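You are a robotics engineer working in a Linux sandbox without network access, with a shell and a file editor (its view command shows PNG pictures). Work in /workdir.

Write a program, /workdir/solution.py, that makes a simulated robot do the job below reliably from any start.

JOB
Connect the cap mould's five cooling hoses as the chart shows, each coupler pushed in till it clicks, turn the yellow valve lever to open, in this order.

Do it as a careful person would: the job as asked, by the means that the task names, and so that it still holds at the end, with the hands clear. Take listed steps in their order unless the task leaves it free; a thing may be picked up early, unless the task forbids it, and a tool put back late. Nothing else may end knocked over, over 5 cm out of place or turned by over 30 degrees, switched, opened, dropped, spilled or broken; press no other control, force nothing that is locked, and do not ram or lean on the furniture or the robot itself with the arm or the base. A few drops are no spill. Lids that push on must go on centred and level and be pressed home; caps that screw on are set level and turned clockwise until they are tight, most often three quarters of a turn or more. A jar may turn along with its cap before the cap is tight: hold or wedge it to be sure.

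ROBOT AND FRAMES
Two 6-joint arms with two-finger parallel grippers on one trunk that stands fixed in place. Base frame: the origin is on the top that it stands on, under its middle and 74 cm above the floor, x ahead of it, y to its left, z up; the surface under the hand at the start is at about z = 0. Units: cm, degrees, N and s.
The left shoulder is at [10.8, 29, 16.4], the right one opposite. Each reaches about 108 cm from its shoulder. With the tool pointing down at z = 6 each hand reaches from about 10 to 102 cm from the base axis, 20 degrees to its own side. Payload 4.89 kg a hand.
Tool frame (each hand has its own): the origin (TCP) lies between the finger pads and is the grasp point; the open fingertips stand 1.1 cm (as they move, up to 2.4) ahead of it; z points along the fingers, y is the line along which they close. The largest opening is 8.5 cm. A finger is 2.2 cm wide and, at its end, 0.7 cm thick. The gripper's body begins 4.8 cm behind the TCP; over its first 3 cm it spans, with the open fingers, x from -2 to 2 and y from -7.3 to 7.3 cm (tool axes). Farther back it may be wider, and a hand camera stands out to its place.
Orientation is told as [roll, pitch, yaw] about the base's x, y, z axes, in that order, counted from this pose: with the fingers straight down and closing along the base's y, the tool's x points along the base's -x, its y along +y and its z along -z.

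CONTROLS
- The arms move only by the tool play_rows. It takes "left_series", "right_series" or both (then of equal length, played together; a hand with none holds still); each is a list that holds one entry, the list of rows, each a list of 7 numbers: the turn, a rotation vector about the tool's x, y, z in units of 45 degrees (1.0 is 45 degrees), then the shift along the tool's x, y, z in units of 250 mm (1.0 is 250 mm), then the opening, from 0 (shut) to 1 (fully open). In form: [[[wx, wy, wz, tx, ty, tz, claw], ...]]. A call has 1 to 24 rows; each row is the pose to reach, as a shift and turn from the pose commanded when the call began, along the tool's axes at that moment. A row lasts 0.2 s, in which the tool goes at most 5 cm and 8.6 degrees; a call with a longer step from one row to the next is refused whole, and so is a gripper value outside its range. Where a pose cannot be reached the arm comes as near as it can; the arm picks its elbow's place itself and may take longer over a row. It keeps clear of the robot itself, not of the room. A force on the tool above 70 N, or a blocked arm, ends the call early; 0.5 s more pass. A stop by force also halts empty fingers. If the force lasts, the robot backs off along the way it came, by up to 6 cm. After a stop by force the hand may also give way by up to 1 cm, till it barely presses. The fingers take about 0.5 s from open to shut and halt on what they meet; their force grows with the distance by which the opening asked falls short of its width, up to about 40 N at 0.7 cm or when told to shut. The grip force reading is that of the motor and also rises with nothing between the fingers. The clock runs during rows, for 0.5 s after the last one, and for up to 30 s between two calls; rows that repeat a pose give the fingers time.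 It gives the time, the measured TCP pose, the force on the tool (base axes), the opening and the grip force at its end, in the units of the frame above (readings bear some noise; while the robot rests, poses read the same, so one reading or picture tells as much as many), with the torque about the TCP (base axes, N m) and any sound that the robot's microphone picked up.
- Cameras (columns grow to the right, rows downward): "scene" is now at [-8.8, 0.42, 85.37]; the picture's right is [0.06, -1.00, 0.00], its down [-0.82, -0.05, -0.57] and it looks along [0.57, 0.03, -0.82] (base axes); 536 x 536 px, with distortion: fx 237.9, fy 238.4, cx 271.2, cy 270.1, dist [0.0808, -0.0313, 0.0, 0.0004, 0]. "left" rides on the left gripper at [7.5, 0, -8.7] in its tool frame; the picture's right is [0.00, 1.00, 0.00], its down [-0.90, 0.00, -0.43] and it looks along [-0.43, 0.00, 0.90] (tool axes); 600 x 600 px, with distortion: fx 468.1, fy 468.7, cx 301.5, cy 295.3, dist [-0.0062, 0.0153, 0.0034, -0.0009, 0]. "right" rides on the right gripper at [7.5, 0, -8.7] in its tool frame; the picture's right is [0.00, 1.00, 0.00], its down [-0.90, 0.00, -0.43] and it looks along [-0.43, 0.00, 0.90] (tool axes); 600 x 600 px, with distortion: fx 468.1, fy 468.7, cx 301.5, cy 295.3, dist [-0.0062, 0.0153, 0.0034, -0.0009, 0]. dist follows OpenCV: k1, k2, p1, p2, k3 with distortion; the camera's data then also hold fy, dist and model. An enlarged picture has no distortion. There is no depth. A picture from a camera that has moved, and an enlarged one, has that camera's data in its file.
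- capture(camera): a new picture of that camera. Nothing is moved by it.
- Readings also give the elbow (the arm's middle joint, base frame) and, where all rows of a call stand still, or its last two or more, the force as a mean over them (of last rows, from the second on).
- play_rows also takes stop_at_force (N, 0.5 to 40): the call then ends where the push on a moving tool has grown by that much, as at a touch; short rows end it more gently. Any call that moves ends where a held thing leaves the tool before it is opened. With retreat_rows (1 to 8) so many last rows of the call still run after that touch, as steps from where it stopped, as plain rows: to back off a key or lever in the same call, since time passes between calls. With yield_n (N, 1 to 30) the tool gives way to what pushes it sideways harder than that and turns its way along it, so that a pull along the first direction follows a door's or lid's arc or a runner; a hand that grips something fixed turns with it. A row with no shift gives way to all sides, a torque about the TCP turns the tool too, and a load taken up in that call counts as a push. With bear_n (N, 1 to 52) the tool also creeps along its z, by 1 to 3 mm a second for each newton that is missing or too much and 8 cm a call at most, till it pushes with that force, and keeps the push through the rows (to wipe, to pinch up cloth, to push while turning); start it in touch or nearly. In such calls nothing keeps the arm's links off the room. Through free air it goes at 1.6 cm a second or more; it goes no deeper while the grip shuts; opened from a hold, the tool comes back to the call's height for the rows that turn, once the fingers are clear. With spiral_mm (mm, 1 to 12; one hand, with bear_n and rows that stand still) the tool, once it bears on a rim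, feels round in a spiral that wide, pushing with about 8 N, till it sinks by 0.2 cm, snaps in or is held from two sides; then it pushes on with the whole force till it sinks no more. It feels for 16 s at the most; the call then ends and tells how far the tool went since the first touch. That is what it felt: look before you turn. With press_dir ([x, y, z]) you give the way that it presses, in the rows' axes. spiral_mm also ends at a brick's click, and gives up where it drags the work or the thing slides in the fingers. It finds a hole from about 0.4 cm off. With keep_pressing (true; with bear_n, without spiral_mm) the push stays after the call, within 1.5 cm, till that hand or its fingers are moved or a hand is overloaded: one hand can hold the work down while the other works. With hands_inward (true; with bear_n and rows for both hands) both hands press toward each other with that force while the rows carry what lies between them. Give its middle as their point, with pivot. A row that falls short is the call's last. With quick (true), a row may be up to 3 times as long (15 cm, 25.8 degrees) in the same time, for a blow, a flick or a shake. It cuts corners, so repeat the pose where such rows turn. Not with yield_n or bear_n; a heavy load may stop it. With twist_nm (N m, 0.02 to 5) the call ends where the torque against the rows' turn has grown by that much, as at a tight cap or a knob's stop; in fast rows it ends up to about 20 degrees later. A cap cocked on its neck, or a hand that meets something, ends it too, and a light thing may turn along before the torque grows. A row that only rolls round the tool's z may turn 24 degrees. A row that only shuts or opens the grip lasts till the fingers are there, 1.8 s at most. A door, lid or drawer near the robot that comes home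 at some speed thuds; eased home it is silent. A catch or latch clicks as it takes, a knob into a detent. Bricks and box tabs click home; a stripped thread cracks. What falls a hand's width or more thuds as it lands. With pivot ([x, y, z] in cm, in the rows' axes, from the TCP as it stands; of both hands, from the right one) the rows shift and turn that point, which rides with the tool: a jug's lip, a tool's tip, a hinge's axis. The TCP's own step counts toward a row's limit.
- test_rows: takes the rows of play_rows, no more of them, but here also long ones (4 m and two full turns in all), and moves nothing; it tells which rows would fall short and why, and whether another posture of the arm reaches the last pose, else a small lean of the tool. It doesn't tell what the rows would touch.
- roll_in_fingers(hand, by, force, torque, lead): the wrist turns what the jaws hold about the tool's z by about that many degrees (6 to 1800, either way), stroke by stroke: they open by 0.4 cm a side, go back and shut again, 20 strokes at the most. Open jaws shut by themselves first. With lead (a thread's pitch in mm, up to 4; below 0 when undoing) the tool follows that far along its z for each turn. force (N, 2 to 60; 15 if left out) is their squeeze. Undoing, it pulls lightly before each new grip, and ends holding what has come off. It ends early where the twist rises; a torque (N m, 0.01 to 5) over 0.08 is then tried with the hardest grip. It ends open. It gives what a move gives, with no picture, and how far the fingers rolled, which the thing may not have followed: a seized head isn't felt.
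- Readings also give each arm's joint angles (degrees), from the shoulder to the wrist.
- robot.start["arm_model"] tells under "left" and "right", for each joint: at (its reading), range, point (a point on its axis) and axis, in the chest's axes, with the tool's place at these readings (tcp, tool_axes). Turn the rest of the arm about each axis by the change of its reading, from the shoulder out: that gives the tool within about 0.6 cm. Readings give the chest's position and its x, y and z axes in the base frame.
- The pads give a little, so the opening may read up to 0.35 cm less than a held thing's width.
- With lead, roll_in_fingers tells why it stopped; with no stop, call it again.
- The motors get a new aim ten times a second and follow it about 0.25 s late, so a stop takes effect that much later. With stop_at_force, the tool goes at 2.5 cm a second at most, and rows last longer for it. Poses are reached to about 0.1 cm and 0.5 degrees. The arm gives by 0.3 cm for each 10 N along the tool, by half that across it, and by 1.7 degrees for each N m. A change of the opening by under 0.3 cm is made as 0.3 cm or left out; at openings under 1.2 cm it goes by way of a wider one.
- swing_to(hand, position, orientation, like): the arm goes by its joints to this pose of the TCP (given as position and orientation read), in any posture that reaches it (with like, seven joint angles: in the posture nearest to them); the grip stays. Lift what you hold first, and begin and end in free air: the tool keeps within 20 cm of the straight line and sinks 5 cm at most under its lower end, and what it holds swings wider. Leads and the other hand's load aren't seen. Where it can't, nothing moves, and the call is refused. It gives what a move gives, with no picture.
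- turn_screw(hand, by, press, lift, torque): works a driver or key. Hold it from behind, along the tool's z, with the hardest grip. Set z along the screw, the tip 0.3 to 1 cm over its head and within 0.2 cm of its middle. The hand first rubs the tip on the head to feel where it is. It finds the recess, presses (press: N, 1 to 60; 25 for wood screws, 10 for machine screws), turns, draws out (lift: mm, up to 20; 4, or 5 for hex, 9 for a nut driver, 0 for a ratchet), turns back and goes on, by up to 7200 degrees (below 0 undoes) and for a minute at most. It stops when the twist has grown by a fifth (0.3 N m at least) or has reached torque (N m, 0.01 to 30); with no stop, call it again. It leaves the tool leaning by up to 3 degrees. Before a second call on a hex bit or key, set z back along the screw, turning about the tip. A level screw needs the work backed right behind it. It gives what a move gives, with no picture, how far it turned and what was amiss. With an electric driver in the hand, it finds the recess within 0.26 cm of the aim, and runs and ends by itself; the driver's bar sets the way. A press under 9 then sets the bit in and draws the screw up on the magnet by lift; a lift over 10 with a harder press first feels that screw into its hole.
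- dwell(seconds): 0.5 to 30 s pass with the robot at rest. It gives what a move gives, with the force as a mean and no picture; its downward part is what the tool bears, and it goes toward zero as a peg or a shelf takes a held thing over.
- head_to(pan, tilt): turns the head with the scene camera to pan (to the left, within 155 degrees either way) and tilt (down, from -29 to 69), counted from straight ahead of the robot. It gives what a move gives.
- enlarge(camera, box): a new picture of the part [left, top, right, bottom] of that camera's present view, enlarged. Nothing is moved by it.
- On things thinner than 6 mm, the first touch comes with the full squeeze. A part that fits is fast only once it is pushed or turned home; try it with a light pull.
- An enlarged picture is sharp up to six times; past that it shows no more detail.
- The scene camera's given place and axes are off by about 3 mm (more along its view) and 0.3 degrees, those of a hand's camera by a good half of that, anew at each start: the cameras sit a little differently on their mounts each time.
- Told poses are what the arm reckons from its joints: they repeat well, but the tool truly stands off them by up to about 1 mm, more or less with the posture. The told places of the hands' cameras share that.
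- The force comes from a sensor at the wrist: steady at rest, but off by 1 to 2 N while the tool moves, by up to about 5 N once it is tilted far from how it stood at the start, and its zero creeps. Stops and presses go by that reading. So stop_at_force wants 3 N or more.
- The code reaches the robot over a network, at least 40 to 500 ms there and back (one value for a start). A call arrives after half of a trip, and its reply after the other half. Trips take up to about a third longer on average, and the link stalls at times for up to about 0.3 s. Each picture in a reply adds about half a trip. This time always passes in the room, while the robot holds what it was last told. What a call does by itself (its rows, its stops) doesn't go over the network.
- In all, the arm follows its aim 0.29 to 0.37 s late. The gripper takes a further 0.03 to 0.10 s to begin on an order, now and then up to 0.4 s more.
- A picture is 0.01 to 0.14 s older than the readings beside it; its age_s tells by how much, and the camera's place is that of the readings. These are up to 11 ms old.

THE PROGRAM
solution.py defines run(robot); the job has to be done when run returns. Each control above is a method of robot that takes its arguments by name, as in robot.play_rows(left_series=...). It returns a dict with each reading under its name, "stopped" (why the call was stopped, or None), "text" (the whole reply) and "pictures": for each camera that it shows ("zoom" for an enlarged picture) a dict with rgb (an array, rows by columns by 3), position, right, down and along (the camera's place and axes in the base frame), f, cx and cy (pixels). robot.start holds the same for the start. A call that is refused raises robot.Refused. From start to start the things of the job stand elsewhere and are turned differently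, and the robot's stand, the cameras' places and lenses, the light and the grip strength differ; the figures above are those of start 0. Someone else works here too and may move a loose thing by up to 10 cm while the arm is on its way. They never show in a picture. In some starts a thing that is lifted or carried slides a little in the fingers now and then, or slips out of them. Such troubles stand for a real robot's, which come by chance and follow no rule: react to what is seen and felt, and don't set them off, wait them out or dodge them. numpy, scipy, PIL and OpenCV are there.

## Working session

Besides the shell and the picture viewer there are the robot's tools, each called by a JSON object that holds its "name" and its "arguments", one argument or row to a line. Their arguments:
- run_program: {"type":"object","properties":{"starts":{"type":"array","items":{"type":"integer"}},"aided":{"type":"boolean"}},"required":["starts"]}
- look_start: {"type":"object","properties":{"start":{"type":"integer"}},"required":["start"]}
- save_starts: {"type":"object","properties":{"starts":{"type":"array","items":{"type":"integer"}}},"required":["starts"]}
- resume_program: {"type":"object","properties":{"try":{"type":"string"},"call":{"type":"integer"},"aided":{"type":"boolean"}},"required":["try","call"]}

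Start 0 reads:
time_s: 0.0
left_position: [54.66, 45.55, 38.42]
left_orientation: [0.0, 0.0, 0.0]
left_force: [0.0, 0.0, 0.0]
left_torque: [0.0, 0.0, 0.0]
left_opening: 8.51
left_gripper_force: 0.2
left_joint angles: [-20.1, -2.8, 0.0, 87.3, 84.4, 90.0, -20.1]
left_elbow: [4.3, 40.58, 58.9]
right_position: [37.23, -11.01, 45.24]
right_orientation: [0.0, 0.0, 0.0]
right_force: [0.0, 0.0, 0.0]
right_torque: [0.0, 0.0, 0.0]
right_opening: 8.51
right_gripper_force: 0.1
right_joint angles: [27.0, -7.7, 0.0, 81.5, 73.8, 90.0, 27.0]
right_elbow: [0.6, -44.01, 58.51]
chest position: [-0.0, -0.0, 16.41]
chest axes: [[1.0, 0.0, 0.0], [0.0, 1.0, 0.0], [0.0, 0.0, 1.0]]
head pan, tilt: [3.3, 54.9]
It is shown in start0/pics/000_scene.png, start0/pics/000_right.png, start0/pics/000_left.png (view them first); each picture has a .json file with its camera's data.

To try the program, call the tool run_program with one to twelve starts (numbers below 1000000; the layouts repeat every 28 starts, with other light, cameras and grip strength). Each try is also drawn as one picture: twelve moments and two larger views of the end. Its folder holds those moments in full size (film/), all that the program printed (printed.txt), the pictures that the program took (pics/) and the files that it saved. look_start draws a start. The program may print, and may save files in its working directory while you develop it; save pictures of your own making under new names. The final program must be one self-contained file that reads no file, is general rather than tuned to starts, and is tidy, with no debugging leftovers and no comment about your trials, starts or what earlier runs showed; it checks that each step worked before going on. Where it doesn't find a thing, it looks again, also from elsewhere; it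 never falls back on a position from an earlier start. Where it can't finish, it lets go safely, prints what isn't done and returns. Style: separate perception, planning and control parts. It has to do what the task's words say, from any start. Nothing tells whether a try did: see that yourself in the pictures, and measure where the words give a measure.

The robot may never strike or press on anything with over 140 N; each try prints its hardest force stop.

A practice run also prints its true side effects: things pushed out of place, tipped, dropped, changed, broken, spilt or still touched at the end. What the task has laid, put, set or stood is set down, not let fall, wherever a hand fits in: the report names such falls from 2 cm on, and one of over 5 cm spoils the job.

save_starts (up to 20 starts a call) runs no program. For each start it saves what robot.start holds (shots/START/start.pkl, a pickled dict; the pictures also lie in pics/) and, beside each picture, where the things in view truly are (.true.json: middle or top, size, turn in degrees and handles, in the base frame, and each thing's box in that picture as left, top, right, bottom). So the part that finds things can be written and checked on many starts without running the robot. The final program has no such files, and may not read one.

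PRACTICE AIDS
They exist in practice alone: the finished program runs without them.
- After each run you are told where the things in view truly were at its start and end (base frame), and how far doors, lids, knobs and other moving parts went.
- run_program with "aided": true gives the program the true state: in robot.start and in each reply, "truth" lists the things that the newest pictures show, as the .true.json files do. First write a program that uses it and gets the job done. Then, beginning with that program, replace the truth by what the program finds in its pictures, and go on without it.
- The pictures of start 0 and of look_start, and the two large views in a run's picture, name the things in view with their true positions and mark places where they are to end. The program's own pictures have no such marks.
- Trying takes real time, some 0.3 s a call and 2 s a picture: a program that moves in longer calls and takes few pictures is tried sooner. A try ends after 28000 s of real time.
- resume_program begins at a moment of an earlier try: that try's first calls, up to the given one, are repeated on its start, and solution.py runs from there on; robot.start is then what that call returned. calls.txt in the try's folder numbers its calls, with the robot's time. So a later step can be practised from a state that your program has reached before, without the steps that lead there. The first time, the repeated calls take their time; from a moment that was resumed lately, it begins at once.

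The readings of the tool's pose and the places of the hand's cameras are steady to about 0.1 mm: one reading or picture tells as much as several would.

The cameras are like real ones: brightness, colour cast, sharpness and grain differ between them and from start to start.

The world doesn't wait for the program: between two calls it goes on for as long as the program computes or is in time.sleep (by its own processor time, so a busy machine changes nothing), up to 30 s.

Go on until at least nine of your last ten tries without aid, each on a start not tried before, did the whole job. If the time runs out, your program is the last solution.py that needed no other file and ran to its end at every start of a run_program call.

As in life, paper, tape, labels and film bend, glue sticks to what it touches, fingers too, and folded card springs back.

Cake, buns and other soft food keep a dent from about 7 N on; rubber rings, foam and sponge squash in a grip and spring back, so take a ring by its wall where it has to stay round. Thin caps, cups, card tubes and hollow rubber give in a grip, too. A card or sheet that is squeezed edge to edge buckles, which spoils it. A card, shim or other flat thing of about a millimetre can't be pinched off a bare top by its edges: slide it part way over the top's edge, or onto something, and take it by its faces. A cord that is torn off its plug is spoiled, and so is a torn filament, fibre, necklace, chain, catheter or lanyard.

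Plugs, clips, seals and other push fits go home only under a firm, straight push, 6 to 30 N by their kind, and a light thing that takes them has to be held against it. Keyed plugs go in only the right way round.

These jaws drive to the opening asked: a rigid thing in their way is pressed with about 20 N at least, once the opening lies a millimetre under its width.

```bash
cd /workdir; ls -laR . | head -50; cat start0/pics/*.json; nproc; free -g; python3 -c "import cv2, scipy, numpy; print(cv2.__version__, scipy.__version__, numpy.__version__)"; pip list 2>/dev/null
```

```text
.:
total 16
drwxr-xr-x  4 agent agent 4096 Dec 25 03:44 .
drwxr-xr-x 22 root  root  4096 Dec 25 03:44 ..
drwxr-xr-x  2 agent agent 4096 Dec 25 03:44 pics
drwxr-xr-x  3 agent agent 4096 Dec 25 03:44 start0

./pics:
total 8
drwxr-xr-x 2 agent agent 4096 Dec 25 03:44 .
drwxr-xr-x 4 agent agent 4096 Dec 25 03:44 ..

./start0:
total 12
drwxr-xr-x 3 agent agent 4096 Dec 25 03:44 .
drwxr-xr-x 4 agent agent 4096 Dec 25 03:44 ..
drwxr-xr-x 2 agent agent 4096 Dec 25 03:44 pics

./start0/pics:
total 1348
drwxr-xr-x 2 agent agent   4096 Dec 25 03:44 .
drwxr-xr-x 3 agent agent   4096 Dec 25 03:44 ..
-rw-r--r-- 1 agent agent    272 Jan  1  1970 000_left.json
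-rw-r--r-- 1 agent agent 506780 Jan  1  1970 000_left.png
-rw-r--r-- 1 agent agent    274 Jan  1  1970 000_right.json
-rw-r--r-- 1 agent agent 506301 Jan  1  1970 000_right.png
-rw-r--r-- 1 agent agent    268 Jan  1  1970 000_scene.json
-rw-r--r-- 1 agent agent 342237 Jan  1  1970 000_scene.png
{"position": [47.23, 45.6, 47.23], "right": [0.0005, 1.0, -0.0007], "down": [0.9029, -0.0002, 0.4299], "along": [0.4299, -0.0008, -0.9029], "f": 468.1, "cx": 301.5, "cy": 295.3, "fy": 468.7, "dist": [-0.0062, 0.0153, 0.0034, -0.0009, 0], "model": "radial", "age_s": 0.115}{"position": [29.75, -10.99, 54.01], "right": [-0.0001, 1.0, -0.0005], "down": [0.9029, 0.0003, 0.4298], "along": [0.4298, -0.0004, -0.9029], "f": 468.1, "cx": 301.5, "cy": 295.3, "fy": 468.7, "dist": [-0.0062, 0.0153, 0.0034, -0.0009, 0], "model": "radial", "age_s": 0.108}{"position": [-8.8, 0.42, 85.37], "right": [0.0575, -0.9983, 0.0], "down": [-0.8169, -0.0471, -0.5748], "along": [0.5738, 0.0331, -0.8183], "f": 237.9, "cx": 271.2, "cy": 270.1, "fy": 238.4, "dist": [0.0808, -0.0313, 0.0, 0.0004, 0], "model": "radial", "age_s": 0.134}2
               total        used        free      shared  buff/cache   available
Mem:               3           0           3           0           0           3
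Swap:              0           0           0
4.12.0 1.16.1 2.3.5
```

View /workdir/start0/pics/000_scene.png

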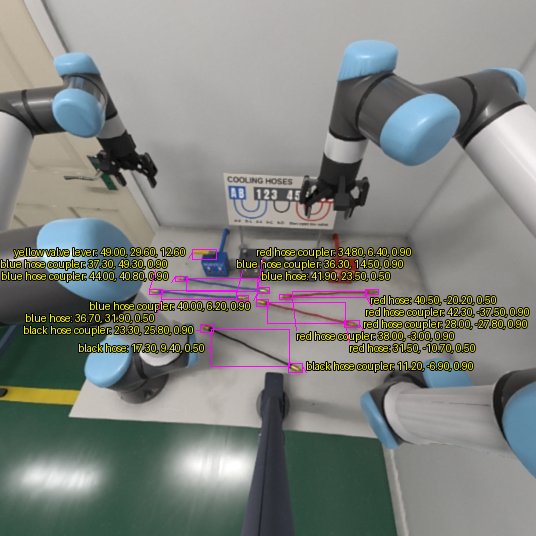

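View /workdir/start0/pics/000_right.png

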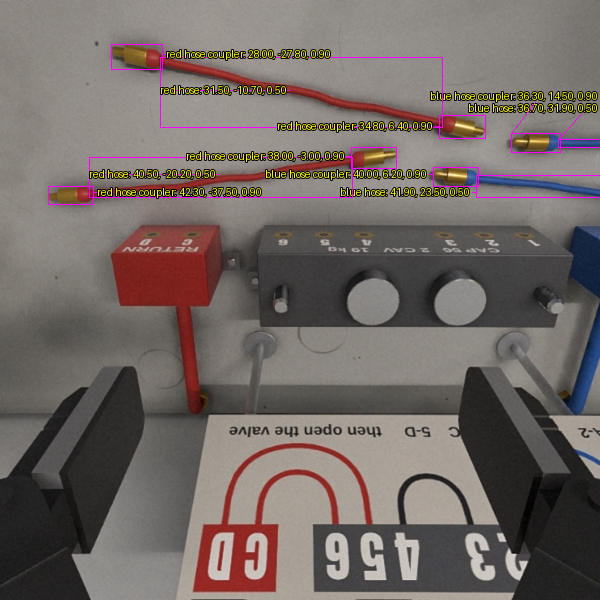

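View /workdir/start0/pics/000_left.png

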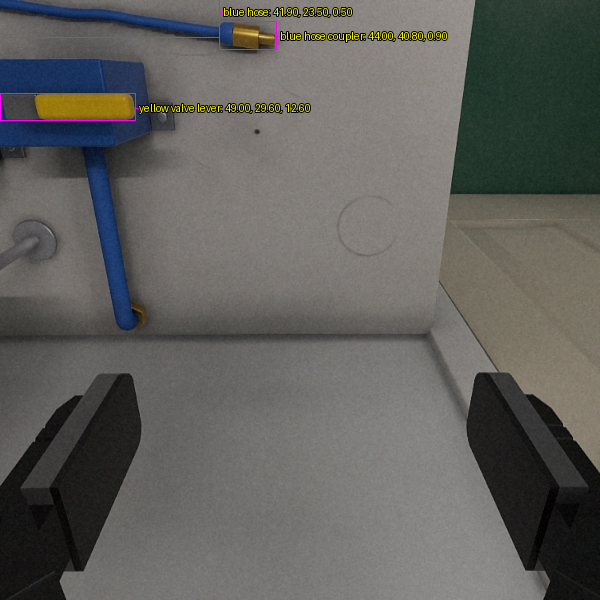

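{"name": "save_starts", "arguments": {
  "starts": [0,1,2,3,4,5,6,7,8,9,10,11,12,13]
}}

```text
shots/0: start.pkl, pics/000_scene.true.json, pics/000_right.true.json, pics/000_left.true.json
shots/1: start.pkl, pics/000_scene.true.json, pics/000_right.true.json, pics/000_left.true.json
shots/2: start.pkl, pics/000_scene.true.json, pics/000_right.true.json, pics/000_left.true.json
shots/3: start.pkl, pics/000_scene.true.json, pics/000_right.true.json, pics/000_left.true.json
shots/4: start.pkl, pics/000_scene.true.json, pics/000_right.true.json, pics/000_left.true.json
shots/5: start.pkl, pics/000_scene.true.json, pics/000_right.true.json, pics/000_left.true.json
shots/6: start.pkl, pics/000_scene.true.json, pics/000_right.true.json, pics/000_left.true.json
shots/7: start.pkl, pics/000_scene.true.json, pics/000_right.true.json, pics/000_left.true.json
shots/8: start.pkl, pics/000_scene.true.json, pics/000_right.true.json, pics/000_left.true.json
shots/9: start.pkl, pics/000_scene.true.json, pics/000_right.true.json, pics/000_left.true.json
shots/10: start.pkl, pics/000_scene.true.json, pics/000_right.true.json, pics/000_left.true.json
shots/11: start.pkl, pics/000_scene.true.json, pics/000_right.true.json, pics/000_left.true.json
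shots/12: start.pkl, pics/000_scene.true.json, pics/000_right.true.json, pics/000_left.true.json
shots/13: start.pkl, pics/000_scene.true.json, pics/000_right.true.json, pics/000_left.true.json
```

{"name": "look_start", "arguments": {
  "start": 1
}}

```text
time_s: 0.0
left_position: [45.63, 32.67, 39.16]
left_orientation: [0.0, 0.0, 0.0]
left_force: [0.0, 0.0, 0.0]
left_torque: [0.0, 0.0, 0.0]
left_opening: 8.5
left_gripper_force: 0.1
left_joint angles: [-6.0, -14.1, 0.0, 95.7, 81.7, 90.0, -6.0]
left_elbow: [-4.22, 40.19, 57.62]
right_position: [46.31, -10.61, 38.3]
right_orientation: [0.0, -0.1, 0.0]
right_force: [0.0, 0.0, 0.0]
right_torque: [0.0, 0.0, 0.0]
right_opening: 8.5
right_gripper_force: 0.0
right_joint angles: [22.7, 0.3, 0.0, 84.4, 84.8, 90.0, 22.7]
right_elbow: [5.9, -41.3, 58.89]
chest position: [-0.0, -0.01, 16.39]
chest axes: [[1.0, 0.0, 0.0], [0.0, 1.0, 0.0], [0.0, 0.0, 1.0]]
head pan, tilt: [0.5, 53.5]
pictures: runs/002_start1/pics/000_scene.png, runs/002_start1/pics/000_right.png, runs/002_start1/pics/000_left.png
```

{"name": "save_starts", "arguments": {
  "starts": [14,15,16,17,18,19,20,21,22,23,24,25,26,27]
}}

```text
shots/14: start.pkl, pics/000_scene.true.json, pics/000_right.true.json, pics/000_left.true.json
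shots/15: start.pkl, pics/000_scene.true.json, pics/000_right.true.json, pics/000_left.true.json
shots/16: start.pkl, pics/000_scene.true.json, pics/000_right.true.json, pics/000_left.true.json
shots/17: start.pkl, pics/000_scene.true.json, pics/000_right.true.json, pics/000_left.true.json
shots/18: start.pkl, pics/000_scene.true.json, pics/000_right.true.json, pics/000_left.true.json
shots/19: start.pkl, pics/000_scene.true.json, pics/000_right.true.json, pics/000_left.true.json
shots/20: start.pkl, pics/000_scene.true.json, pics/000_right.true.json, pics/000_left.true.json
shots/21: start.pkl, pics/000_scene.true.json, pics/000_right.true.json, pics/000_left.true.json
shots/22: start.pkl, pics/000_scene.true.json, pics/000_right.true.json, pics/000_left.true.json
shots/23: start.pkl, pics/000_scene.true.json, pics/000_right.true.json, pics/000_left.true.json
shots/24: start.pkl, pics/000_scene.true.json, pics/000_right.true.json, pics/000_left.true.json
shots/25: start.pkl, pics/000_scene.true.json, pics/000_right.true.json, pics/000_left.true.json
shots/26: start.pkl, pics/000_scene.true.json, pics/000_right.true.json, pics/000_left.true.json
shots/27: start.pkl, pics/000_scene.true.json, pics/000_right.true.json, pics/000_left.true.json
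```

```bash
cd /workdir; ls shots/0 shots/0/pics; cat shots/0/pics/000_scene.true.json; python3 -c "
import pickle
d=pickle.load(open('shots/0/start.pkl','rb'))
for k,v in d.items():
    if k=='pictures':
        for c,p in v.items(): print(c,{a:(b if a!='rgb' else b.shape) for a,b in p.items()})
    else: print(k,repr(v))
"
```

```text
shots/0:
pics
start.pkl

shots/0/pics:
000_left.json
000_left.png
000_left.true.json
000_right.json
000_right.png
000_right.true.json
000_scene.json
000_scene.png
000_scene.true.json
{"time_s": 0.0, "things": [{"name": "blue hose", "centre": [41.9, 23.5, 0.5], "corners": [[40.3, 8.4, 0.9], [40.3, 8.4, 0.9], [43.8, 38.6, 0.9], [43.8, 38.6, 0.9]], "top_z": 0.9, "box": [186, 278, 257, 291]}, {"name": "blue hose coupler", "centre": [44.0, 40.8, 0.9], "size": [1.8, 1.8, 4.8], "yaw": 173.0, "tilt": 90, "foot_top_z": [-0.1, 1.9], "box": [175, 276, 187, 281]}, {"name": "blue hose coupler", "centre": [40.0, 6.2, 0.9], "size": [1.8, 1.8, 4.8], "yaw": -7.0, "tilt": 90, "foot_top_z": [-0.1, 1.9], "box": [257, 287, 269, 293]}, {"name": "blue hose", "centre": [36.7, 31.9, 0.5], "corners": [[36.4, 16.7, 0.9], [36.4, 16.7, 0.9], [37.2, 47.1, 0.9], [37.2, 47.1, 0.9]], "top_z": 0.9, "box": [161, 290, 236, 299]}, {"name": "blue hose coupler", "centre": [37.3, 49.3, 0.9], "size": [1.8, 1.8, 4.8], "yaw": 178.0, "tilt": 90, "foot_top_z": [-0.1, 1.9], "box": [149, 289, 162, 294]}, {"name": "blue hose coupler", "centre": [36.3, 14.5, 0.9], "size": [1.8, 1.8, 4.8], "yaw": -2.0, "tilt": 90, "foot_top_z": [-0.1, 1.9], "box": [236, 295, 248, 300]}, {"name": "red hose", "centre": [40.5, -20.2, 0.5], "corners": [[38.3, -5.2, 0.9], [42.1, -35.3, 0.9], [42.1, -35.3, 0.9], [38.3, -5.2, 0.9]], "top_z": 0.9, "box": [292, 291, 366, 297]}, {"name": "red hose coupler", "centre":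 [38.0, -3.0, 0.9], "size": [1.8, 1.8, 4.8], "yaw": 8.0, "tilt": 90, "foot_top_z": [-0.1, 1.9], "box": [279, 294, 292, 299]}, {"name": "red hose coupler", "centre": [42.3, -37.5, 0.9], "size": [1.8, 1.8, 4.8], "yaw": -175.0, "tilt": 90, "foot_top_z": [-0.1, 1.9], "box": [365, 289, 378, 294]}, {"name": "red hose", "centre": [31.5, -10.7, 0.5], "corners": [[28.4, -25.6, 0.9], [28.4, -25.6, 0.9], [34.4, 4.2, 0.9], [34.4, 4.2, 0.9]], "top_z": 0.9, "box": [267, 302, 345, 323]}, {"name": "red hose coupler", "centre": [34.8, 6.4, 0.9], "size": [1.8, 1.8, 4.8], "yaw": -11.0, "tilt": 90, "foot_top_z": [-0.1, 1.9], "box": [256, 299, 268, 306]}, {"name": "red hose coupler", "centre": [28.0, -27.8, 0.9], "size": [1.8, 1.8, 4.8], "yaw": 169.0, "tilt": 90, "foot_top_z": [-0.1, 1.9], "box": [344, 320, 359, 327]}, {"name": "black hose", "centre": [17.3, 9.4, 0.5], "corners": [[12.0, -4.8, 0.9], [12.0, -4.8, 0.9], [22.5, 23.7, 0.9], [22.5, 23.7, 0.9]], "top_z": 0.9, "box": [211, 329, 289, 366]}, {"name": "black hose coupler", "centre": [23.3, 25.8, 0.9], "size": [1.8, 1.8, 4.8], "yaw": -20.0, "tilt": 90, "foot_top_z": [-0.1, 1.9], "box": [200, 324, 213, 332]}, {"name": "black hose coupler", "centre": [11.2, -6.9, 0.9], "size": [1.8, 1.8, 4.8], "yaw": 160.0, "tilt": 90, "foot_top_z": [-0.1, 1.9], "box": [288, 363, 302, 372]}, {"name": "yellow valve lever", "centre": [49.0, 29.6, 12.6], "handles": [[49.0, 31.7, 12.9]], "moves": "turns", "axis": [0.0, 0.0, 1.0], "pivot": [49.0, 26.5, 10.0], "now": 0.0, "shut_open": [0.0, 90.0], "box": [192, 249, 216, 259]}]}stopped None
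text 'time_s: 0.0\nleft_position: [54.66, 45.55, 38.42]\nleft_orientation: [0.0, 0.0, 0.0]\nleft_force: [0.0, 0.0, 0.0]\nleft_torque: [0.0, 0.0, 0.0]\nleft_opening: 8.51\nleft_gripper_force: 0.2\nleft_joint angles: [-20.1, -2.8, 0.0, 87.3, 84.4, 90.0, -20.1]\nleft_elbow: [4.3, 40.58, 58.9]\nright_position: [37.23, -11.01, 45.24]\nright_orientation: [0.0, 0.0, 0.0]\nright_force: [0.0, 0.0, 0.0]\nright_torque: [0.0, 0.0, 0.0]\nright_opening: 8.51\nright_gripper_force: 0.1\nright_joint angles: [27.0, -7.7, 0.0, 81.5, 73.8, 90.0, 27.0]\nright_elbow: [0.6, -44.01, 58.51]\nchest position: [-0.0, -0.0, 16.41]\nchest axes: [[1.0, 0.0, 0.0], [0.0, 1.0, 0.0], [0.0, 0.0, 1.0]]\nhead pan, tilt: [3.3, 54.9]'
time_s 0.0
left_position [54.66, 45.55, 38.42]
left_orientation [0.0, 0.0, 0.0]
left_force [0.0, 0.0, 0.0]
left_torque [0.0, 0.0, 0.0]
left_opening 8.51
left_gripper_force 0.2
left_joint angles [-20.1, -2.8, 0.0, 87.3, 84.4, 90.0, -20.1]
left_elbow [4.3, 40.58, 58.9]
right_position [37.23, -11.01, 45.24]
right_orientation [0.0, 0.0, 0.0]
right_force [0.0, 0.0, 0.0]
right_torque [0.0, 0.0, 0.0]
right_opening 8.51
right_gripper_force 0.1
right_joint angles [27.0, -7.7, 0.0, 81.5, 73.8, 90.0, 27.0]
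right_elbow [0.6, -44.01, 58.51]
chest position [-0.0, -0.0, 16.41]
chest axes [[1.0, 0.0, 0.0], [0.0, 1.0, 0.0], [0.0, 0.0, 1.0]]
head pan, tilt [3.3, 54.9]
scene {'position': array([-8.8 ,  0.42, 85.37]), 'right': array([ 0.0575, -0.9983,  0.    ]), 'down': array([-0.8169, -0.0471, -0.5748]), 'along': array([ 0.5738,  0.0331, -0.8183]), 'f': 237.9, 'cx': 271.2, 'cy': 270.1, 'fy': 238.4, 'dist': array([ 0.0808, -0.0313,  0.    ,  0.0004,  0.    ]), 'model': 'radial', 'age_s': 0.134, 'rgb': (536, 536, 3)}
right {'position': array([ 29.75, -10.99,  54.01]), 'right': array([-1.e-04,  1.e+00, -5.e-04]), 'down': array([9.029e-01, 3.000e-04, 4.298e-01]), 'along': array([ 4.298e-01, -4.000e-04, -9.029e-01]), 'f': 468.1, 'cx': 301.5, 'cy': 295.3, 'fy': 468.7, 'dist': array([-0.0062,  0.0153,  0.0034, -0.0009,  0.    ]), 'model': 'radial', 'age_s': 0.108, 'rgb': (600, 600, 3)}
left {'position': array([47.23, 45.6 , 47.23]), 'right': array([ 5.e-04,  1.e+00, -7.e-04]), 'down': array([ 9.029e-01, -2.000e-04,  4.299e-01]), 'along': array([ 4.299e-01, -8.000e-04, -9.029e-01]), 'f': 468.1, 'cx': 301.5, 'cy': 295.3, 'fy': 468.7, 'dist': array([-0.0062,  0.0153,  0.0034, -0.0009,  0.    ]), 'model': 'radial', 'age_s': 0.115, 'rgb': (600, 600, 3)}
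arm_model {'left': {'at': [-20.13, -2.82, 0.0, 87.29, 84.44, 90.0, -20.15], 'range': [[-170.0, 170.0], [-95.0, 112.0], [0.0, 0.0], [2.0, 164.0], [-66.0, 273.0], [-170.0, 170.0], [-175.0, 175.0]], 'point': [[6.0, 42.0, 0.0], [10.75, 29.04, 0.0], [10.75, 29.04, 0.0], [4.27, 40.62, 42.45], [40.91, 54.05, 46.23], [45.28, 42.12, 46.23], [54.66, 45.56, 36.23]], 'axis': [[0.0, 0.0, -1.0], [-0.3441, 0.9389, 0.0], [0.0, 0.0, 0.0], [-0.3441, 0.9389, 0.0], [0.3441, -0.9389, 0.0], [0.9389, 0.3441, -0.0004], [0.0004, 0.0001, 1.0]], 'slides': [False, False, False, False, False, False, False], 'tcp': [54.66, 45.56, 22.02], 'tool_axes': [[-1.0, 0.0003, 0.0004], [0.0003, 1.0, -0.0001], [-0.0004, -0.0001, -1.0]]}, 'right': {'at': [27.04, -7.73, 0.0, 81.53, 73.78, 89.99, 27.04], 'range': [[-170.0, 170.0], [-95.0, 112.0], [0.0, 0.0], [2.0, 164.0], [-66.0, 273.0], [-170.0, 170.0], [-175.0, 175.0]], 'point': [[6.0, -42.0, 0.0], [-0.27, -29.71, 0.0], [-0.27, -29.71, 0.0], [0.59, -43.98, 42.12], [34.12, -26.86, 53.05], [28.34, -15.55, 53.05], [37.25, -11.0, 43.05]], 'axis': [[0.0, 0.0, 1.0], [-0.4547, 0.8906, 0.0], [0.0, 0.0, 0.0], [-0.4547, 0.8906, 0.0], [0.4547, -0.8906, 0.0], [-0.8907, -0.4547, 0.0003], [-0.0003, 0.0, -1.0]], 'slides': [False, False, False, False, False, False, False], 'tcp': [37.24, -11.0, 28.85], 'tool_axes': [[-1.0, -0.0001, 0.0003], [-0.0001, 1.0, 0.0], [-0.0003, 0.0, -1.0]]}}
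```

```bash
cd /workdir; mkdir -p dev out; cat > dev/mont.py <<'EOF'
import pickle, numpy as np, cv2, sys
def load(s): return pickle.load(open(f'/workdir/shots/{s}/start.pkl','rb'))
for g in range(4):
    tiles=[]
    for s in range(g*7,g*7+7):
        im=load(s)['pictures']['scene']['rgb'][140:420,110:430]
        im=cv2.resize(im,None,fx=1.6,fy=1.6,interpolation=cv2.INTER_CUBIC)
        cv2.putText(im,str(s),(5,25),0,0.9,(255,255,0),2)
        tiles.append(im)
    tiles+= [np.zeros_like(tiles[0])]*2
    m=np.vstack([np.hstack(tiles[i*3:i*3+3]) for i in range(3)])
    cv2.imwrite(f'/workdir/out/m{g}.png',m[...,::-1])
EOF
python3 dev/mont.py
python3 - <<'EOF'
import json,pickle
for s in range(28):
    t=json.load(open(f'/workdir/shots/{s}/pics/000_scene.true.json'))['things']
    d=pickle.load(open(f'/workdir/shots/{s}/start.pkl','rb'))
    print(s,d['left_position'],d['right_position'],d['head pan, tilt'],d['chest position'], d['pictures']['scene']['position'])
    for x in t:
        if 'lever' in x['name']: print('   ',x)
    print('    ',[(x['name'][:3],x['centre'][:2],x['yaw']) for x in t if 'coupler' in x['name']])
    print('    ',[x['name'] for x in t if 'coupler' not in x['name'] and 'hose' not in x['name'] and 'lever' not in x['name']])
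EOF
```

```text
0 [54.66, 45.55, 38.42] [37.23, -11.01, 45.24] [3.3, 54.9] [-0.0, -0.0, 16.41] [-8.8   0.42 85.37]
    {'name': 'yellow valve lever', 'centre': [49.0, 29.6, 12.6], 'handles': [[49.0, 31.7, 12.9]], 'moves': 'turns', 'axis': [0.0, 0.0, 1.0], 'pivot': [49.0, 26.5, 10.0], 'now': 0.0, 'shut_open': [0.0, 90.0], 'box': [192, 249, 216, 259]}
     [('blu', [44.0, 40.8], 173.0), ('blu', [40.0, 6.2], -7.0), ('blu', [37.3, 49.3], 178.0), ('blu', [36.3, 14.5], -2.0), ('red', [38.0, -3.0], 8.0), ('red', [42.3, -37.5], -175.0), ('red', [34.8, 6.4], -11.0), ('red', [28.0, -27.8], 169.0), ('bla', [23.3, 25.8], -20.0), ('bla', [11.2, -6.9], 160.0)]
     []
1 [45.63, 32.67, 39.16] [46.31, -10.61, 38.3] [0.5, 53.5] [-0.0, -0.01, 16.39] [-8.640e+00  6.000e-02  8.556e+01]
    {'name': 'yellow valve lever', 'centre': [44.0, 29.6, 12.6], 'handles': [[44.0, 31.7, 12.9]], 'moves': 'turns', 'axis': [0.0, 0.0, 1.0], 'pivot': [44.0, 26.5, 10.0], 'now': 0.0, 'shut_open': [0.0, 90.0], 'box': [180, 268, 205, 277]}
     [('blu', [35.1, 44.1], -180.0), ('blu', [35.2, 9.3], 0.0), ('blu', [26.5, 38.7], -174.0), ('blu', [29.9, 4.0], 6.0), ('red', [36.8, -9.5], 6.0), ('red', [40.2, -44.2], -174.0), ('red', [25.0, 3.4], 8.0), ('red', [30.1, -31.0], -172.0), ('bla', [18.9, 16.1], 0.0), ('bla', [18.7, -18.7], 180.0)]
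     []
2 [50.39, 24.66, 39.46] [37.84, -8.62, 48.08] [-5.2, 63.9] [0.0, -0.02, 16.39] [-9.81 -0.56 84.32]
    {'name': 'yellow valve lever', 'centre': [44.0, 24.6, 12.6], 'handles': [[44.0, 26.7, 12.9]], 'moves': 'turns', 'axis': [0.0, 0.0, 1.0], 'pivot': [44.0, 21.5, 10.0], 'now': 0.0, 'shut_open': [0.0, 90.0], 'box': [177, 228, 203, 237]}
     [('blu', [39.4, 39.4], 171.0), ('blu', [33.7, 5.1], -9.0), ('blu', [14.6, -21.6], -8.0), ('blu', [18.2, 12.9], -169.0), ('red', [31.5, -11.2], 7.0), ('red', [36.0, -45.7], -173.0), ('red', [17.1, 0.1], 20.0), ('red', [28.9, -32.7], -161.0), ('bla', [12.1, -2.0], -30.0), ('bla', [30.2, 27.8], 148.0)]
     []
3 [48.92, 27.45, 39.08] [45.32, -13.84, 43.2] [-5.0, 62.3] [-0.01, -0.01, 16.39] [-9.63 -0.56 84.49]
    {'name': 'yellow valve lever', 'centre': [39.0, 24.6, 12.6], 'handles': [[39.0, 26.7, 12.9]], 'moves': 'turns', 'axis': [0.0, 0.0, 1.0], 'pivot': [39.0, 21.5, 10.0], 'now': 0.0, 'shut_open': [0.0, 90.0], 'box': [164, 242, 193, 252]}
     [('blu', [26.4, 34.0], -176.0), ('blu', [28.9, -0.7], 4.0), ('blu', [20.8, 30.3], 176.0), ('blu', [18.3, -4.4], -4.0), ('red', [28.2, -7.6], 5.0), ('red', [31.0, -42.3], -175.0), ('red', [32.6, -13.4], 7.0), ('red', [36.7, -47.9], -173.0), ('bla', [12.0, 12.4], -5.0), ('bla', [8.9, -22.3], 175.0)]
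     []
4 [52.53, 29.75, 41.09] [46.28, -10.51, 38.37] [-8.0, 62.2] [0.01, -0.01, 16.4] [-9.66 -0.89 84.51]
    {'name': 'yellow valve lever', 'centre': [44.0, 24.6, 12.6], 'handles': [[44.0, 26.7, 12.9]], 'moves': 'turns', 'axis': [0.0, 0.0, 1.0], 'pivot': [44.0, 21.5, 10.0], 'now': 0.0, 'shut_open': [0.0, 90.0], 'box': [171, 239, 196, 247]}
     [('blu', [42.2, 39.5], 165.0), ('blu', [33.3, 5.8], -15.0), ('blu', [20.0, 32.5], -170.0), ('blu', [26.0, -1.8], 10.0), ('red', [31.3, -6.3], -15.0), ('red', [21.5, -39.6], 162.0), ('red', [36.0, -17.3], 9.0), ('red', [39.3, -51.9], -179.0), ('bla', [21.9, 10.0], 1.0), ('bla', [22.2, -24.8], -180.0)]
     []
5 [43.33, 19.4, 46.42] [44.17, -17.46, 42.95] [1.4, 64.6] [0.01, 0.01, 16.42] [-9.89  0.15 84.24]
    {'name': 'yellow valve lever', 'centre': [44.0, 24.6, 12.6], 'handles': [[44.0, 26.7, 12.9]], 'moves': 'turns', 'axis': [0.0, 0.0, 1.0], 'pivot': [44.0, 21.5, 10.0], 'now': 0.0, 'shut_open': [0.0, 90.0], 'box': [193, 215, 218, 224]}
     [('blu', [40.1, 36.6], 172.0), ('blu', [35.5, 2.1], -8.0), ('blu', [30.6, 43.5], 175.0), ('blu', [27.3, 8.8], -5.0), ('red', [35.3, -8.8], -6.0), ('red', [31.8, -43.5], 174.0), ('red', [28.4, -6.9], -20.0), ('red', [16.7, -39.6], 160.0), ('bla', [17.7, 22.2], -5.0), ('bla', [14.6, -12.4], 175.0)]
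     []
6 [43.9, 34.91, 48.66] [47.27, -4.11, 41.77] [2.9, 66.4] [-0.01, -0.0, 16.38] [-10.12   0.3   84.05]
    {'name': 'yellow valve lever', 'centre': [39.0, 29.6, 12.6], 'handles': [[39.0, 31.7, 12.9]], 'moves': 'turns', 'axis': [0.0, 0.0, 1.0], 'pivot': [39.0, 26.5, 10.0], 'now': 0.0, 'shut_open': [0.0, 90.0], 'box': [181, 216, 208, 226]}
     [('blu', [31.2, 39.4], 174.0), ('blu', [27.3, 4.8], -6.0), ('blu', [20.3, 8.7], 2.0), ('red', [33.3, 0.0], -3.0), ('red', [31.7, -34.8], 177.0), ('red', [12.2, 3.4], -3.0), ('red', [10.1, -31.4], 177.0), ('bla', [11.6, 22.2], 7.0), ('bla', [15.8, -12.3], -173.0)]
     []
7 [46.12, 31.94, 42.65] [46.96, -6.99, 41.01] [-0.9, 66.9] [0.0, -0.0, 16.39] [-10.17  -0.09  84.  ]
    {'name': 'yellow valve lever', 'centre': [44.0, 29.6, 12.6], 'handles': [[44.0, 31.7, 12.9]], 'moves': 'turns', 'axis': [0.0, 0.0, 1.0], 'pivot': [44.0, 26.5, 10.0], 'now': 0.0, 'shut_open': [0.0, 90.0], 'box': [174, 204, 200, 213]}
     [('blu', [41.4, 37.0], 172.0), ('blu', [36.8, 2.5], -8.0), ('blu', [30.9, 43.9], 173.0), ('blu', [26.8, 9.4], -7.0), ('red', [37.1, -9.2], 9.0), ('red', [42.4, -43.6], -171.0), ('red', [16.9, 4.7], -2.0), ('red', [15.6, -30.1], 178.0), ('bla', [31.1, 12.5], -11.0), ('bla', [24.3, -21.6], 169.0)]
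     []
8 [44.02, 17.77, 42.4] [48.57, -28.06, 42.87] [-13.2, 68.8] [0.01, -0.0, 16.4] [-10.56  -1.28  83.81]
    {'name': 'yellow valve lever', 'centre': [49.0, 19.6, 12.6], 'handles': [[49.0, 21.7, 12.9]], 'moves': 'turns', 'axis': [0.0, 0.0, 1.0], 'pivot': [49.0, 16.5, 10.0], 'now': 0.0, 'shut_open': [0.0, 90.0], 'box': [158, 197, 185, 206]}
     [('blu', [36.2, 26.6], 10.0), ('blu', [42.3, -7.6], -170.0), ('blu', [48.0, 30.7], 166.0), ('blu', [34.9, -1.4], -29.0), ('red', [38.5, -16.9], -2.0), ('red', [37.5, -51.7], 178.0), ('red', [28.3, -4.1], 156.0), ('bla', [11.9, 17.3], -161.0), ('bla', [24.4, -15.1], 23.0)]
     []
9 [57.49, 51.08, 38.54] [47.06, -6.33, 42.6] [-2.6, 62.5] [0.0, -0.01, 16.4] [-9.63 -0.29 84.47]
    {'name': 'yellow valve lever', 'centre': [44.0, 29.6, 12.6], 'handles': [[44.0, 31.7, 12.9]], 'moves': 'turns', 'axis': [0.0, 0.0, 1.0], 'pivot': [44.0, 26.5, 10.0], 'now': 0.0, 'shut_open': [0.0, 90.0], 'box': [165, 229, 192, 238]}
    {'name': 'door lever', 'centre': [72.2, 76.1, 28.1], 'handles': [[64.4, 79.2, 28.2]], 'moves': 'turns', 'axis': [-1.0, 0.0, 0.0], 'pivot': [70.2, 72.2, 28.0], 'now': -0.0, 'shut_open': [0.0, 40.0], 'box': [-6, 139, 45, 158]}
     [('blu', [41.9, 42.2], 167.0), ('blu', [34.7, 8.2], -11.0), ('blu', [27.4, 2.9], 13.0), ('red', [34.5, -5.1], -1.0), ('red', [34.5, -39.9], 180.0), ('red', [35.8, -13.5], 5.0), ('red', [45.8, -46.5], -151.0), ('bla', [19.1, 19.4], 7.0), ('bla', [23.6, -15.1], -173.0)]
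     []
10 [49.84, 42.99, 43.95] [38.09, -7.87, 47.42] [4.0, 68.8] [0.0, -0.01, 16.4] [-10.43   0.38  83.82]
    {'name': 'yellow valve lever', 'centre': [44.0, 29.6, 12.6], 'handles': [[44.0, 31.7, 12.9]], 'moves': 'turns', 'axis': [0.0, 0.0, 1.0], 'pivot': [44.0, 26.5, 10.0], 'now': 0.0, 'shut_open': [0.0, 90.0], 'box': [190, 194, 215, 205]}
     [('blu', [33.6, 43.4], -177.0), ('blu', [35.3, 8.6], 3.0), ('blu', [28.4, 45.0], 172.0), ('blu', [23.8, 10.5], -8.0), ('red', [26.3, 3.4], -15.0), ('red', [17.5, -30.3], 165.0), ('red', [30.6, -9.7], -2.0), ('red', [29.6, -44.5], 178.0), ('bla', [19.2, 25.0], -16.0), ('bla', [9.7, -8.5], 164.0)]
     []
11 [36.61, 12.92, 47.18] [53.79, -27.96, 41.5] [-7.2, 62.5] [-0.0, 0.0, 16.39] [-9.68 -0.8  84.47]
    {'name': 'yellow valve lever', 'centre': [44.0, 19.6, 12.6], 'handles': [[44.0, 21.7, 12.9]], 'moves': 'turns', 'axis': [0.0, 0.0, 1.0], 'pivot': [44.0, 16.5, 10.0], 'now': 0.0, 'shut_open': [0.0, 90.0], 'box': [178, 231, 205, 239]}
     [('blu', [39.8, 28.7], 176.0), ('blu', [37.7, -6.0], -3.0), ('blu', [33.5, 38.3], 152.0), ('blu', [14.6, 9.2], -50.0), ('red', [34.4, -13.5], -1.0), ('red', [33.9, -48.3], 179.0), ('red', [24.1, -1.6], 11.0), ('red', [30.8, -35.8], -169.0), ('bla', [16.6, 15.2], 1.0), ('bla', [16.6, -19.6], 180.0)]
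     []
12 [46.81, 30.97, 44.55] [38.42, -6.3, 47.97] [0.5, 60.6] [-0.01, 0.01, 16.39] [-9.400e+00  5.000e-02  8.469e+01]
    {'name': 'yellow valve lever', 'centre': [44.0, 29.6, 12.6], 'handles': [[44.0, 31.7, 12.9]], 'moves': 'turns', 'axis': [0.0, 0.0, 1.0], 'pivot': [44.0, 26.5, 10.0], 'now': 0.0, 'shut_open': [0.0, 90.0], 'box': [183, 238, 206, 246]}
     [('blu', [35.6, 40.5], 176.0), ('blu', [33.2, 5.8], -4.0), ('blu', [28.3, 47.5], 177.0), ('blu', [26.7, 12.7], -3.0), ('red', [24.0, 2.2], 2.0), ('red', [24.9, -32.6], -178.0), ('red', [18.2, -3.3], -2.0), ('red', [16.9, -38.1], 178.0), ('bla', [20.6, 15.6], 1.0), ('bla', [21.3, -19.2], -179.0)]
     []
13 [53.48, 16.99, 39.18] [43.85, -18.28, 43.97] [-18.9, 64.5] [0.0, -0.0, 16.39] [-10.2   -1.99  84.25]
    {'name': 'yellow valve lever', 'centre': [49.0, 24.6, 12.6], 'handles': [[49.0, 26.7, 12.9]], 'moves': 'turns', 'axis': [0.0, 0.0, 1.0], 'pivot': [49.0, 21.5, 10.0], 'now': 0.0, 'shut_open': [0.0, 90.0], 'box': [128, 229, 158, 239]}
     [('blu', [37.2, 36.9], -176.0), ('blu', [39.5, 2.2], 4.0), ('blu', [23.4, 36.6], -162.0), ('blu', [34.4, 3.5], 18.0), ('red', [31.9, -42.5], -59.0), ('red', [39.3, -4.3], -12.0), ('red', [33.5, -38.6], 172.0), ('bla', [16.7, 22.9], 7.0), ('bla', [21.0, -11.6], -173.0)]
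     []
14 [40.25, 39.11, 47.07] [38.78, 2.16, 44.49] [5.0, 63.7] [-0.01, 0.01, 16.4] [-9.79  0.54 84.34]
    {'name': 'yellow valve lever', 'centre': [39.0, 34.6, 12.6], 'handles': [[39.0, 36.7, 12.9]], 'moves': 'turns', 'axis': [0.0, 0.0, 1.0], 'pivot': [39.0, 31.5, 10.0], 'now': 0.0, 'shut_open': [0.0, 90.0], 'box': [162, 222, 191, 233]}
     [('blu', [35.9, 54.4], 175.0), ('blu', [32.7, 19.7], -5.0), ('blu', [25.7, 7.2], 9.0), ('red', [31.6, -3.5], -8.0), ('red', [26.7, -37.9], 172.0), ('red', [11.4, 5.4], 16.0), ('red', [21.2, -28.0], -164.0), ('bla', [5.5, 27.9], 19.0), ('bla', [16.8, -5.1], -161.0)]
     []
15 [47.65, 29.66, 40.44] [53.23, -17.83, 38.85] [0.0, 59.8] [-0.02, 0.0, 16.41] [-9.310e+00 -1.000e-02  8.478e+01]
    {'name': 'yellow valve lever', 'centre': [44.0, 24.6, 12.6], 'handles': [[44.0, 26.7, 12.9]], 'moves': 'turns', 'axis': [0.0, 0.0, 1.0], 'pivot': [44.0, 21.5, 10.0], 'now': 0.0, 'shut_open': [0.0, 90.0], 'box': [187, 239, 212, 248]}
     [('blu', [31.3, 34.1], -177.0), ('blu', [33.2, -0.7], 3.0), ('blu', [39.5, 33.9], 177.0), ('blu', [37.8, -0.9], -3.0), ('red', [24.0, 2.0], 0.0), ('red', [23.9, -32.8], 180.0), ('red', [17.1, -2.7], 3.0), ('red', [19.0, -37.5], -177.0), ('bla', [15.7, 24.7], 11.0), ('bla', [22.1, -9.5], -169.0)]
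     []
16 [49.31, 26.78, 44.08] [45.63, -13.14, 40.95] [-7.7, 68.8] [-0.0, 0.03, 16.4] [-10.46  -0.75  83.82]
    {'name': 'yellow valve lever', 'centre': [44.0, 24.6, 12.6], 'handles': [[44.0, 26.7, 12.9]], 'moves': 'turns', 'axis': [0.0, 0.0, 1.0], 'pivot': [44.0, 21.5, 10.0], 'now': 0.0, 'shut_open': [0.0, 90.0], 'box': [167, 204, 194, 213]}
     [('blu', [39.9, 32.7], 173.0), ('blu', [35.5, -1.9], -7.0), ('blu', [32.7, 36.6], 171.0), ('blu', [27.5, 2.2], -9.0), ('red', [33.5, -12.0], -3.0), ('red', [31.6, -46.7], 177.0), ('red', [26.7, -11.4], -15.0), ('red', [17.8, -45.1], 165.0), ('bla', [16.1, 22.6], -14.0), ('bla', [7.9, -11.2], 166.0)]
     []
17 [42.02, 37.16, 43.51] [38.83, 0.89, 44.85] [8.0, 58.8] [0.0, -0.01, 16.41] [-9.27  0.95 84.89]
    {'name': 'yellow valve lever', 'centre': [49.0, 34.6, 12.6], 'handles': [[49.0, 36.7, 12.9]], 'moves': 'turns', 'axis': [0.0, 0.0, 1.0], 'pivot': [49.0, 31.5, 10.0], 'now': 0.0, 'shut_open': [0.0, 90.0], 'box': [197, 225, 220, 236]}
     [('blu', [39.8, 49.4], 177.0), ('blu', [38.1, 14.6], -3.0), ('blu', [29.0, 46.9], -174.0), ('blu', [32.9, 12.3], 6.0), ('red', [37.1, 0.0], 0.0), ('red', [37.1, -34.8], 180.0), ('red', [19.9, 4.3], 9.0), ('red', [25.3, -30.1], -171.0), ('bla', [17.2, -6.0], 177.0)]
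     []
18 [44.0, 17.73, 43.17] [48.34, -28.45, 38.03] [-15.7, 66.3] [-0.0, 0.01, 16.42] [-10.32  -1.59  84.06]
    {'name': 'yellow valve lever', 'centre': [49.0, 19.6, 12.6], 'handles': [[49.0, 21.7, 12.9]], 'moves': 'turns', 'axis': [0.0, 0.0, 1.0], 'pivot': [49.0, 16.5, 10.0], 'now': 0.0, 'shut_open': [0.0, 90.0], 'box': [154, 213, 181, 223]}
     [('blu', [43.0, 27.7], 180.0), ('blu', [42.8, -7.1], 0.0), ('blu', [26.8, 25.1], 10.0), ('blu', [34.0, -8.9], -167.0), ('red', [42.8, -18.3], -8.0), ('red', [38.0, -52.8], 172.0), ('red', [22.0, -3.1], -164.0), ('red', [26.9, -37.5], 1.0), ('bla', [27.9, -18.8], -108.0), ('bla', [-5.1, -7.8], 69.0)]
     []
19 [46.8, 30.93, 43.38] [44.84, -15.35, 40.3] [-4.3, 66.4] [0.01, 0.0, 16.39] [-10.12  -0.44  84.05]
    {'name': 'yellow valve lever', 'centre': [44.0, 24.6, 12.6], 'handles': [[44.0, 26.7, 12.9]], 'moves': 'turns', 'axis': [0.0, 0.0, 1.0], 'pivot': [44.0, 21.5, 10.0], 'now': 0.0, 'shut_open': [0.0, 90.0], 'box': [171, 206, 199, 216]}
     [('blu', [34.6, 34.9], 177.0), ('blu', [33.0, 0.1], -3.0), ('blu', [26.5, 42.3], -173.0), ('blu', [31.0, 7.8], 7.0), ('red', [28.0, -0.6], 173.0), ('red', [23.8, -35.1], -7.0), ('red', [18.4, -10.7], -177.0), ('red', [18.0, -45.5], -5.0), ('bla', [25.6, 9.0], -34.0), ('bla', [2.9, -17.3], 134.0)]
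     []
20 [42.26, 21.55, 48.1] [46.31, -10.76, 38.42] [-3.1, 62.4] [-0.01, -0.01, 16.4] [-9.62 -0.34 84.49]
    {'name': 'yellow valve lever', 'centre': [44.0, 24.6, 12.6], 'handles': [[44.0, 26.7, 12.9]], 'moves': 'turns', 'axis': [0.0, 0.0, 1.0], 'pivot': [44.0, 21.5, 10.0], 'now': 0.0, 'shut_open': [0.0, 90.0], 'box': [184, 232, 208, 241]}
     [('blu', [43.9, 35.1], -27.0), ('blu', [31.9, 2.6], 165.0), ('blu', [27.1, 37.6], 178.0), ('blu', [25.7, 2.8], -2.0), ('red', [34.6, -8.7], -14.0), ('red', [32.2, -43.1], -174.0), ('red', [26.3, -10.3], 24.0), ('red', [41.1, -41.7], -160.0), ('bla', [13.8, 18.8], 7.0), ('bla', [18.2, -15.7], -173.0)]
     []
21 [41.47, 37.78, 47.83] [47.48, -2.24, 40.88] [16.9, 62.9] [-0.01, 0.0, 16.41] [-9.93  1.85 84.38]
    {'name': 'yellow valve lever', 'centre': [49.0, 34.6, 12.6], 'handles': [[49.0, 36.7, 12.9]], 'moves': 'turns', 'axis': [0.0, 0.0, 1.0], 'pivot': [49.0, 31.5, 10.0], 'now': 0.0, 'shut_open': [0.0, 90.0], 'box': [222, 198, 244, 211]}
     [('blu', [38.2, 44.2], 179.0), ('blu', [37.5, 9.4], -1.0), ('blu', [32.6, 50.5], 174.0), ('blu', [28.7, 15.9], -6.0), ('red', [43.0, 12.1], -2.0), ('red', [41.9, -22.7], 178.0), ('red', [14.1, 7.5], 17.0), ('red', [24.5, -25.7], -163.0), ('bla', [28.7, 30.7], -12.0), ('bla', [21.2, -3.3], 168.0)]
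     []
22 [52.46, 34.0, 37.98] [37.76, -8.93, 45.92] [-4.2, 68.8] [0.01, 0.02, 16.42] [-10.43  -0.41  83.82]
    {'name': 'yellow valve lever', 'centre': [39.0, 24.6, 12.6], 'handles': [[39.0, 26.7, 12.9]], 'moves': 'turns', 'axis': [0.0, 0.0, 1.0], 'pivot': [39.0, 21.5, 10.0], 'now': 0.0, 'shut_open': [0.0, 90.0], 'box': [178, 216, 204, 224]}
     [('blu', [41.1, 44.0], 154.0), ('blu', [25.8, 12.7], -26.0), ('blu', [25.0, 38.9], 174.0), ('blu', [21.2, 4.3], -6.0), ('red', [32.4, -11.2], -4.0), ('red', [30.3, -46.0], 176.0), ('red', [11.4, 0.1], 8.0), ('red', [18.4, -34.0], -166.0), ('bla', [12.9, 21.6], 21.0), ('bla', [24.6, -11.1], -161.0)]
     []
23 [47.88, 46.1, 41.84] [47.46, -1.87, 41.79] [4.0, 62.1] [-0.01, 0.01, 16.42] [-9.6   0.45 84.51]
    {'name': 'yellow valve lever', 'centre': [44.0, 34.6, 12.6], 'handles': [[44.0, 36.7, 12.9]], 'moves': 'turns', 'axis': [0.0, 0.0, 1.0], 'pivot': [44.0, 31.5, 10.0], 'now': 0.0, 'shut_open': [0.0, 90.0], 'box': [180, 225, 204, 234]}
     [('blu', [45.0, 54.2], -14.0), ('blu', [36.7, 20.4], 167.0), ('blu', [38.4, 42.2], -16.0), ('blu', [30.4, 8.3], 169.0), ('red', [35.2, -0.6], -1.0), ('red', [34.6, -35.4], 179.0), ('red', [23.3, 14.5], 3.0), ('red', [24.9, -20.2], -177.0), ('bla', [14.7, 21.4], 6.0), ('bla', [18.2, -13.3], -174.0)]
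     []
24 [35.08, 16.71, 48.7] [36.06, -14.47, 48.79] [-9.1, 60.0] [0.01, -0.0, 16.41] [-9.42 -1.06 84.75]
    {'name': 'yellow valve lever', 'centre': [49.0, 19.6, 12.6], 'handles': [[49.0, 21.7, 12.9]], 'moves': 'turns', 'axis': [0.0, 0.0, 1.0], 'pivot': [49.0, 16.5, 10.0], 'now': 0.0, 'shut_open': [0.0, 90.0], 'box': [166, 232, 195, 241]}
     [('blu', [46.8, 33.6], 167.0), ('blu', [38.7, -0.3], -13.0), ('blu', [36.6, 31.6], 174.0), ('blu', [32.7, -3.0], -6.0), ('red', [39.7, -7.7], -4.0), ('red', [41.1, -42.4], -171.0), ('red', [42.0, -15.8], 161.0), ('red', [29.6, -48.3], -24.0), ('bla', [23.0, 6.2], 9.0), ('bla', [28.7, -28.2], -171.0)]
     []
25 [46.83, 30.89, 46.46] [43.56, -18.96, 44.02] [-4.5, 57.4] [-0.0, -0.01, 16.4] [-9.07 -0.55 85.06]
    {'name': 'yellow valve lever', 'centre': [49.0, 24.6, 12.6], 'handles': [[49.0, 26.7, 12.9]], 'moves': 'turns', 'axis': [0.0, 0.0, 1.0], 'pivot': [49.0, 21.5, 10.0], 'now': 0.0, 'shut_open': [0.0, 90.0], 'box': [172, 243, 199, 252]}
     [('blu', [39.2, 41.5], -176.0), ('blu', [41.6, 6.7], 4.0), ('blu', [35.8, 34.6], 175.0), ('blu', [33.0, -0.1], -5.0), ('red', [37.5, -7.1], 15.0), ('red', [46.8, -40.6], -164.0), ('red', [41.5, -13.1], -40.0), ('red', [34.0, -47.0], 168.0), ('bla', [28.7, 23.8], -1.0), ('bla', [28.1, -11.0], 179.0)]
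     []
26 [37.28, 10.83, 48.36] [44.7, -15.99, 41.48] [-7.8, 62.1] [-0.01, -0.01, 16.42] [-9.64 -0.87 84.51]
    {'name': 'yellow valve lever', 'centre': [49.0, 19.6, 12.6], 'handles': [[49.0, 21.7, 12.9]], 'moves': 'turns', 'axis': [0.0, 0.0, 1.0], 'pivot': [49.0, 16.5, 10.0], 'now': 0.0, 'shut_open': [0.0, 90.0], 'box': [184, 225, 209, 233]}
     [('blu', [48.7, 35.2], 165.0), ('blu', [39.5, 1.7], -15.0), ('blu', [35.6, 37.5], 170.0), ('blu', [29.8, 3.1], -10.0), ('red', [40.2, -5.7], 1.0), ('red', [41.1, -40.5], -179.0), ('red', [30.5, -18.3], 15.0), ('red', [39.6, -51.9], -165.0), ('bla', [13.6, 18.1], 19.0), ('bla', [24.9, -14.9], -161.0)]
     []
27 [42.53, 42.19, 42.36] [47.4, 2.48, 41.77] [12.0, 66.2] [0.02, 0.0, 16.39] [-10.2    1.23  84.07]
    {'name': 'yellow valve lever', 'centre': [44.0, 34.6, 12.6], 'handles': [[44.0, 36.7, 12.9]], 'moves': 'turns', 'axis': [0.0, 0.0, 1.0], 'pivot': [44.0, 31.5, 10.0], 'now': 0.0, 'shut_open': [0.0, 90.0], 'box': [205, 197, 228, 209]}
     [('blu', [39.8, 51.6], 176.0), ('blu', [37.0, 16.9], -4.0), ('blu', [24.9, 14.3], -3.0), ('red', [33.7, 3.5], 1.0), ('red', [34.6, -31.3], -179.0), ('red', [25.1, 0.1], -6.0), ('red', [21.4, -34.5], 174.0), ('bla', [20.0, 21.9], -13.0), ('bla', [11.9, -12.0], 167.0)]
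     []
```

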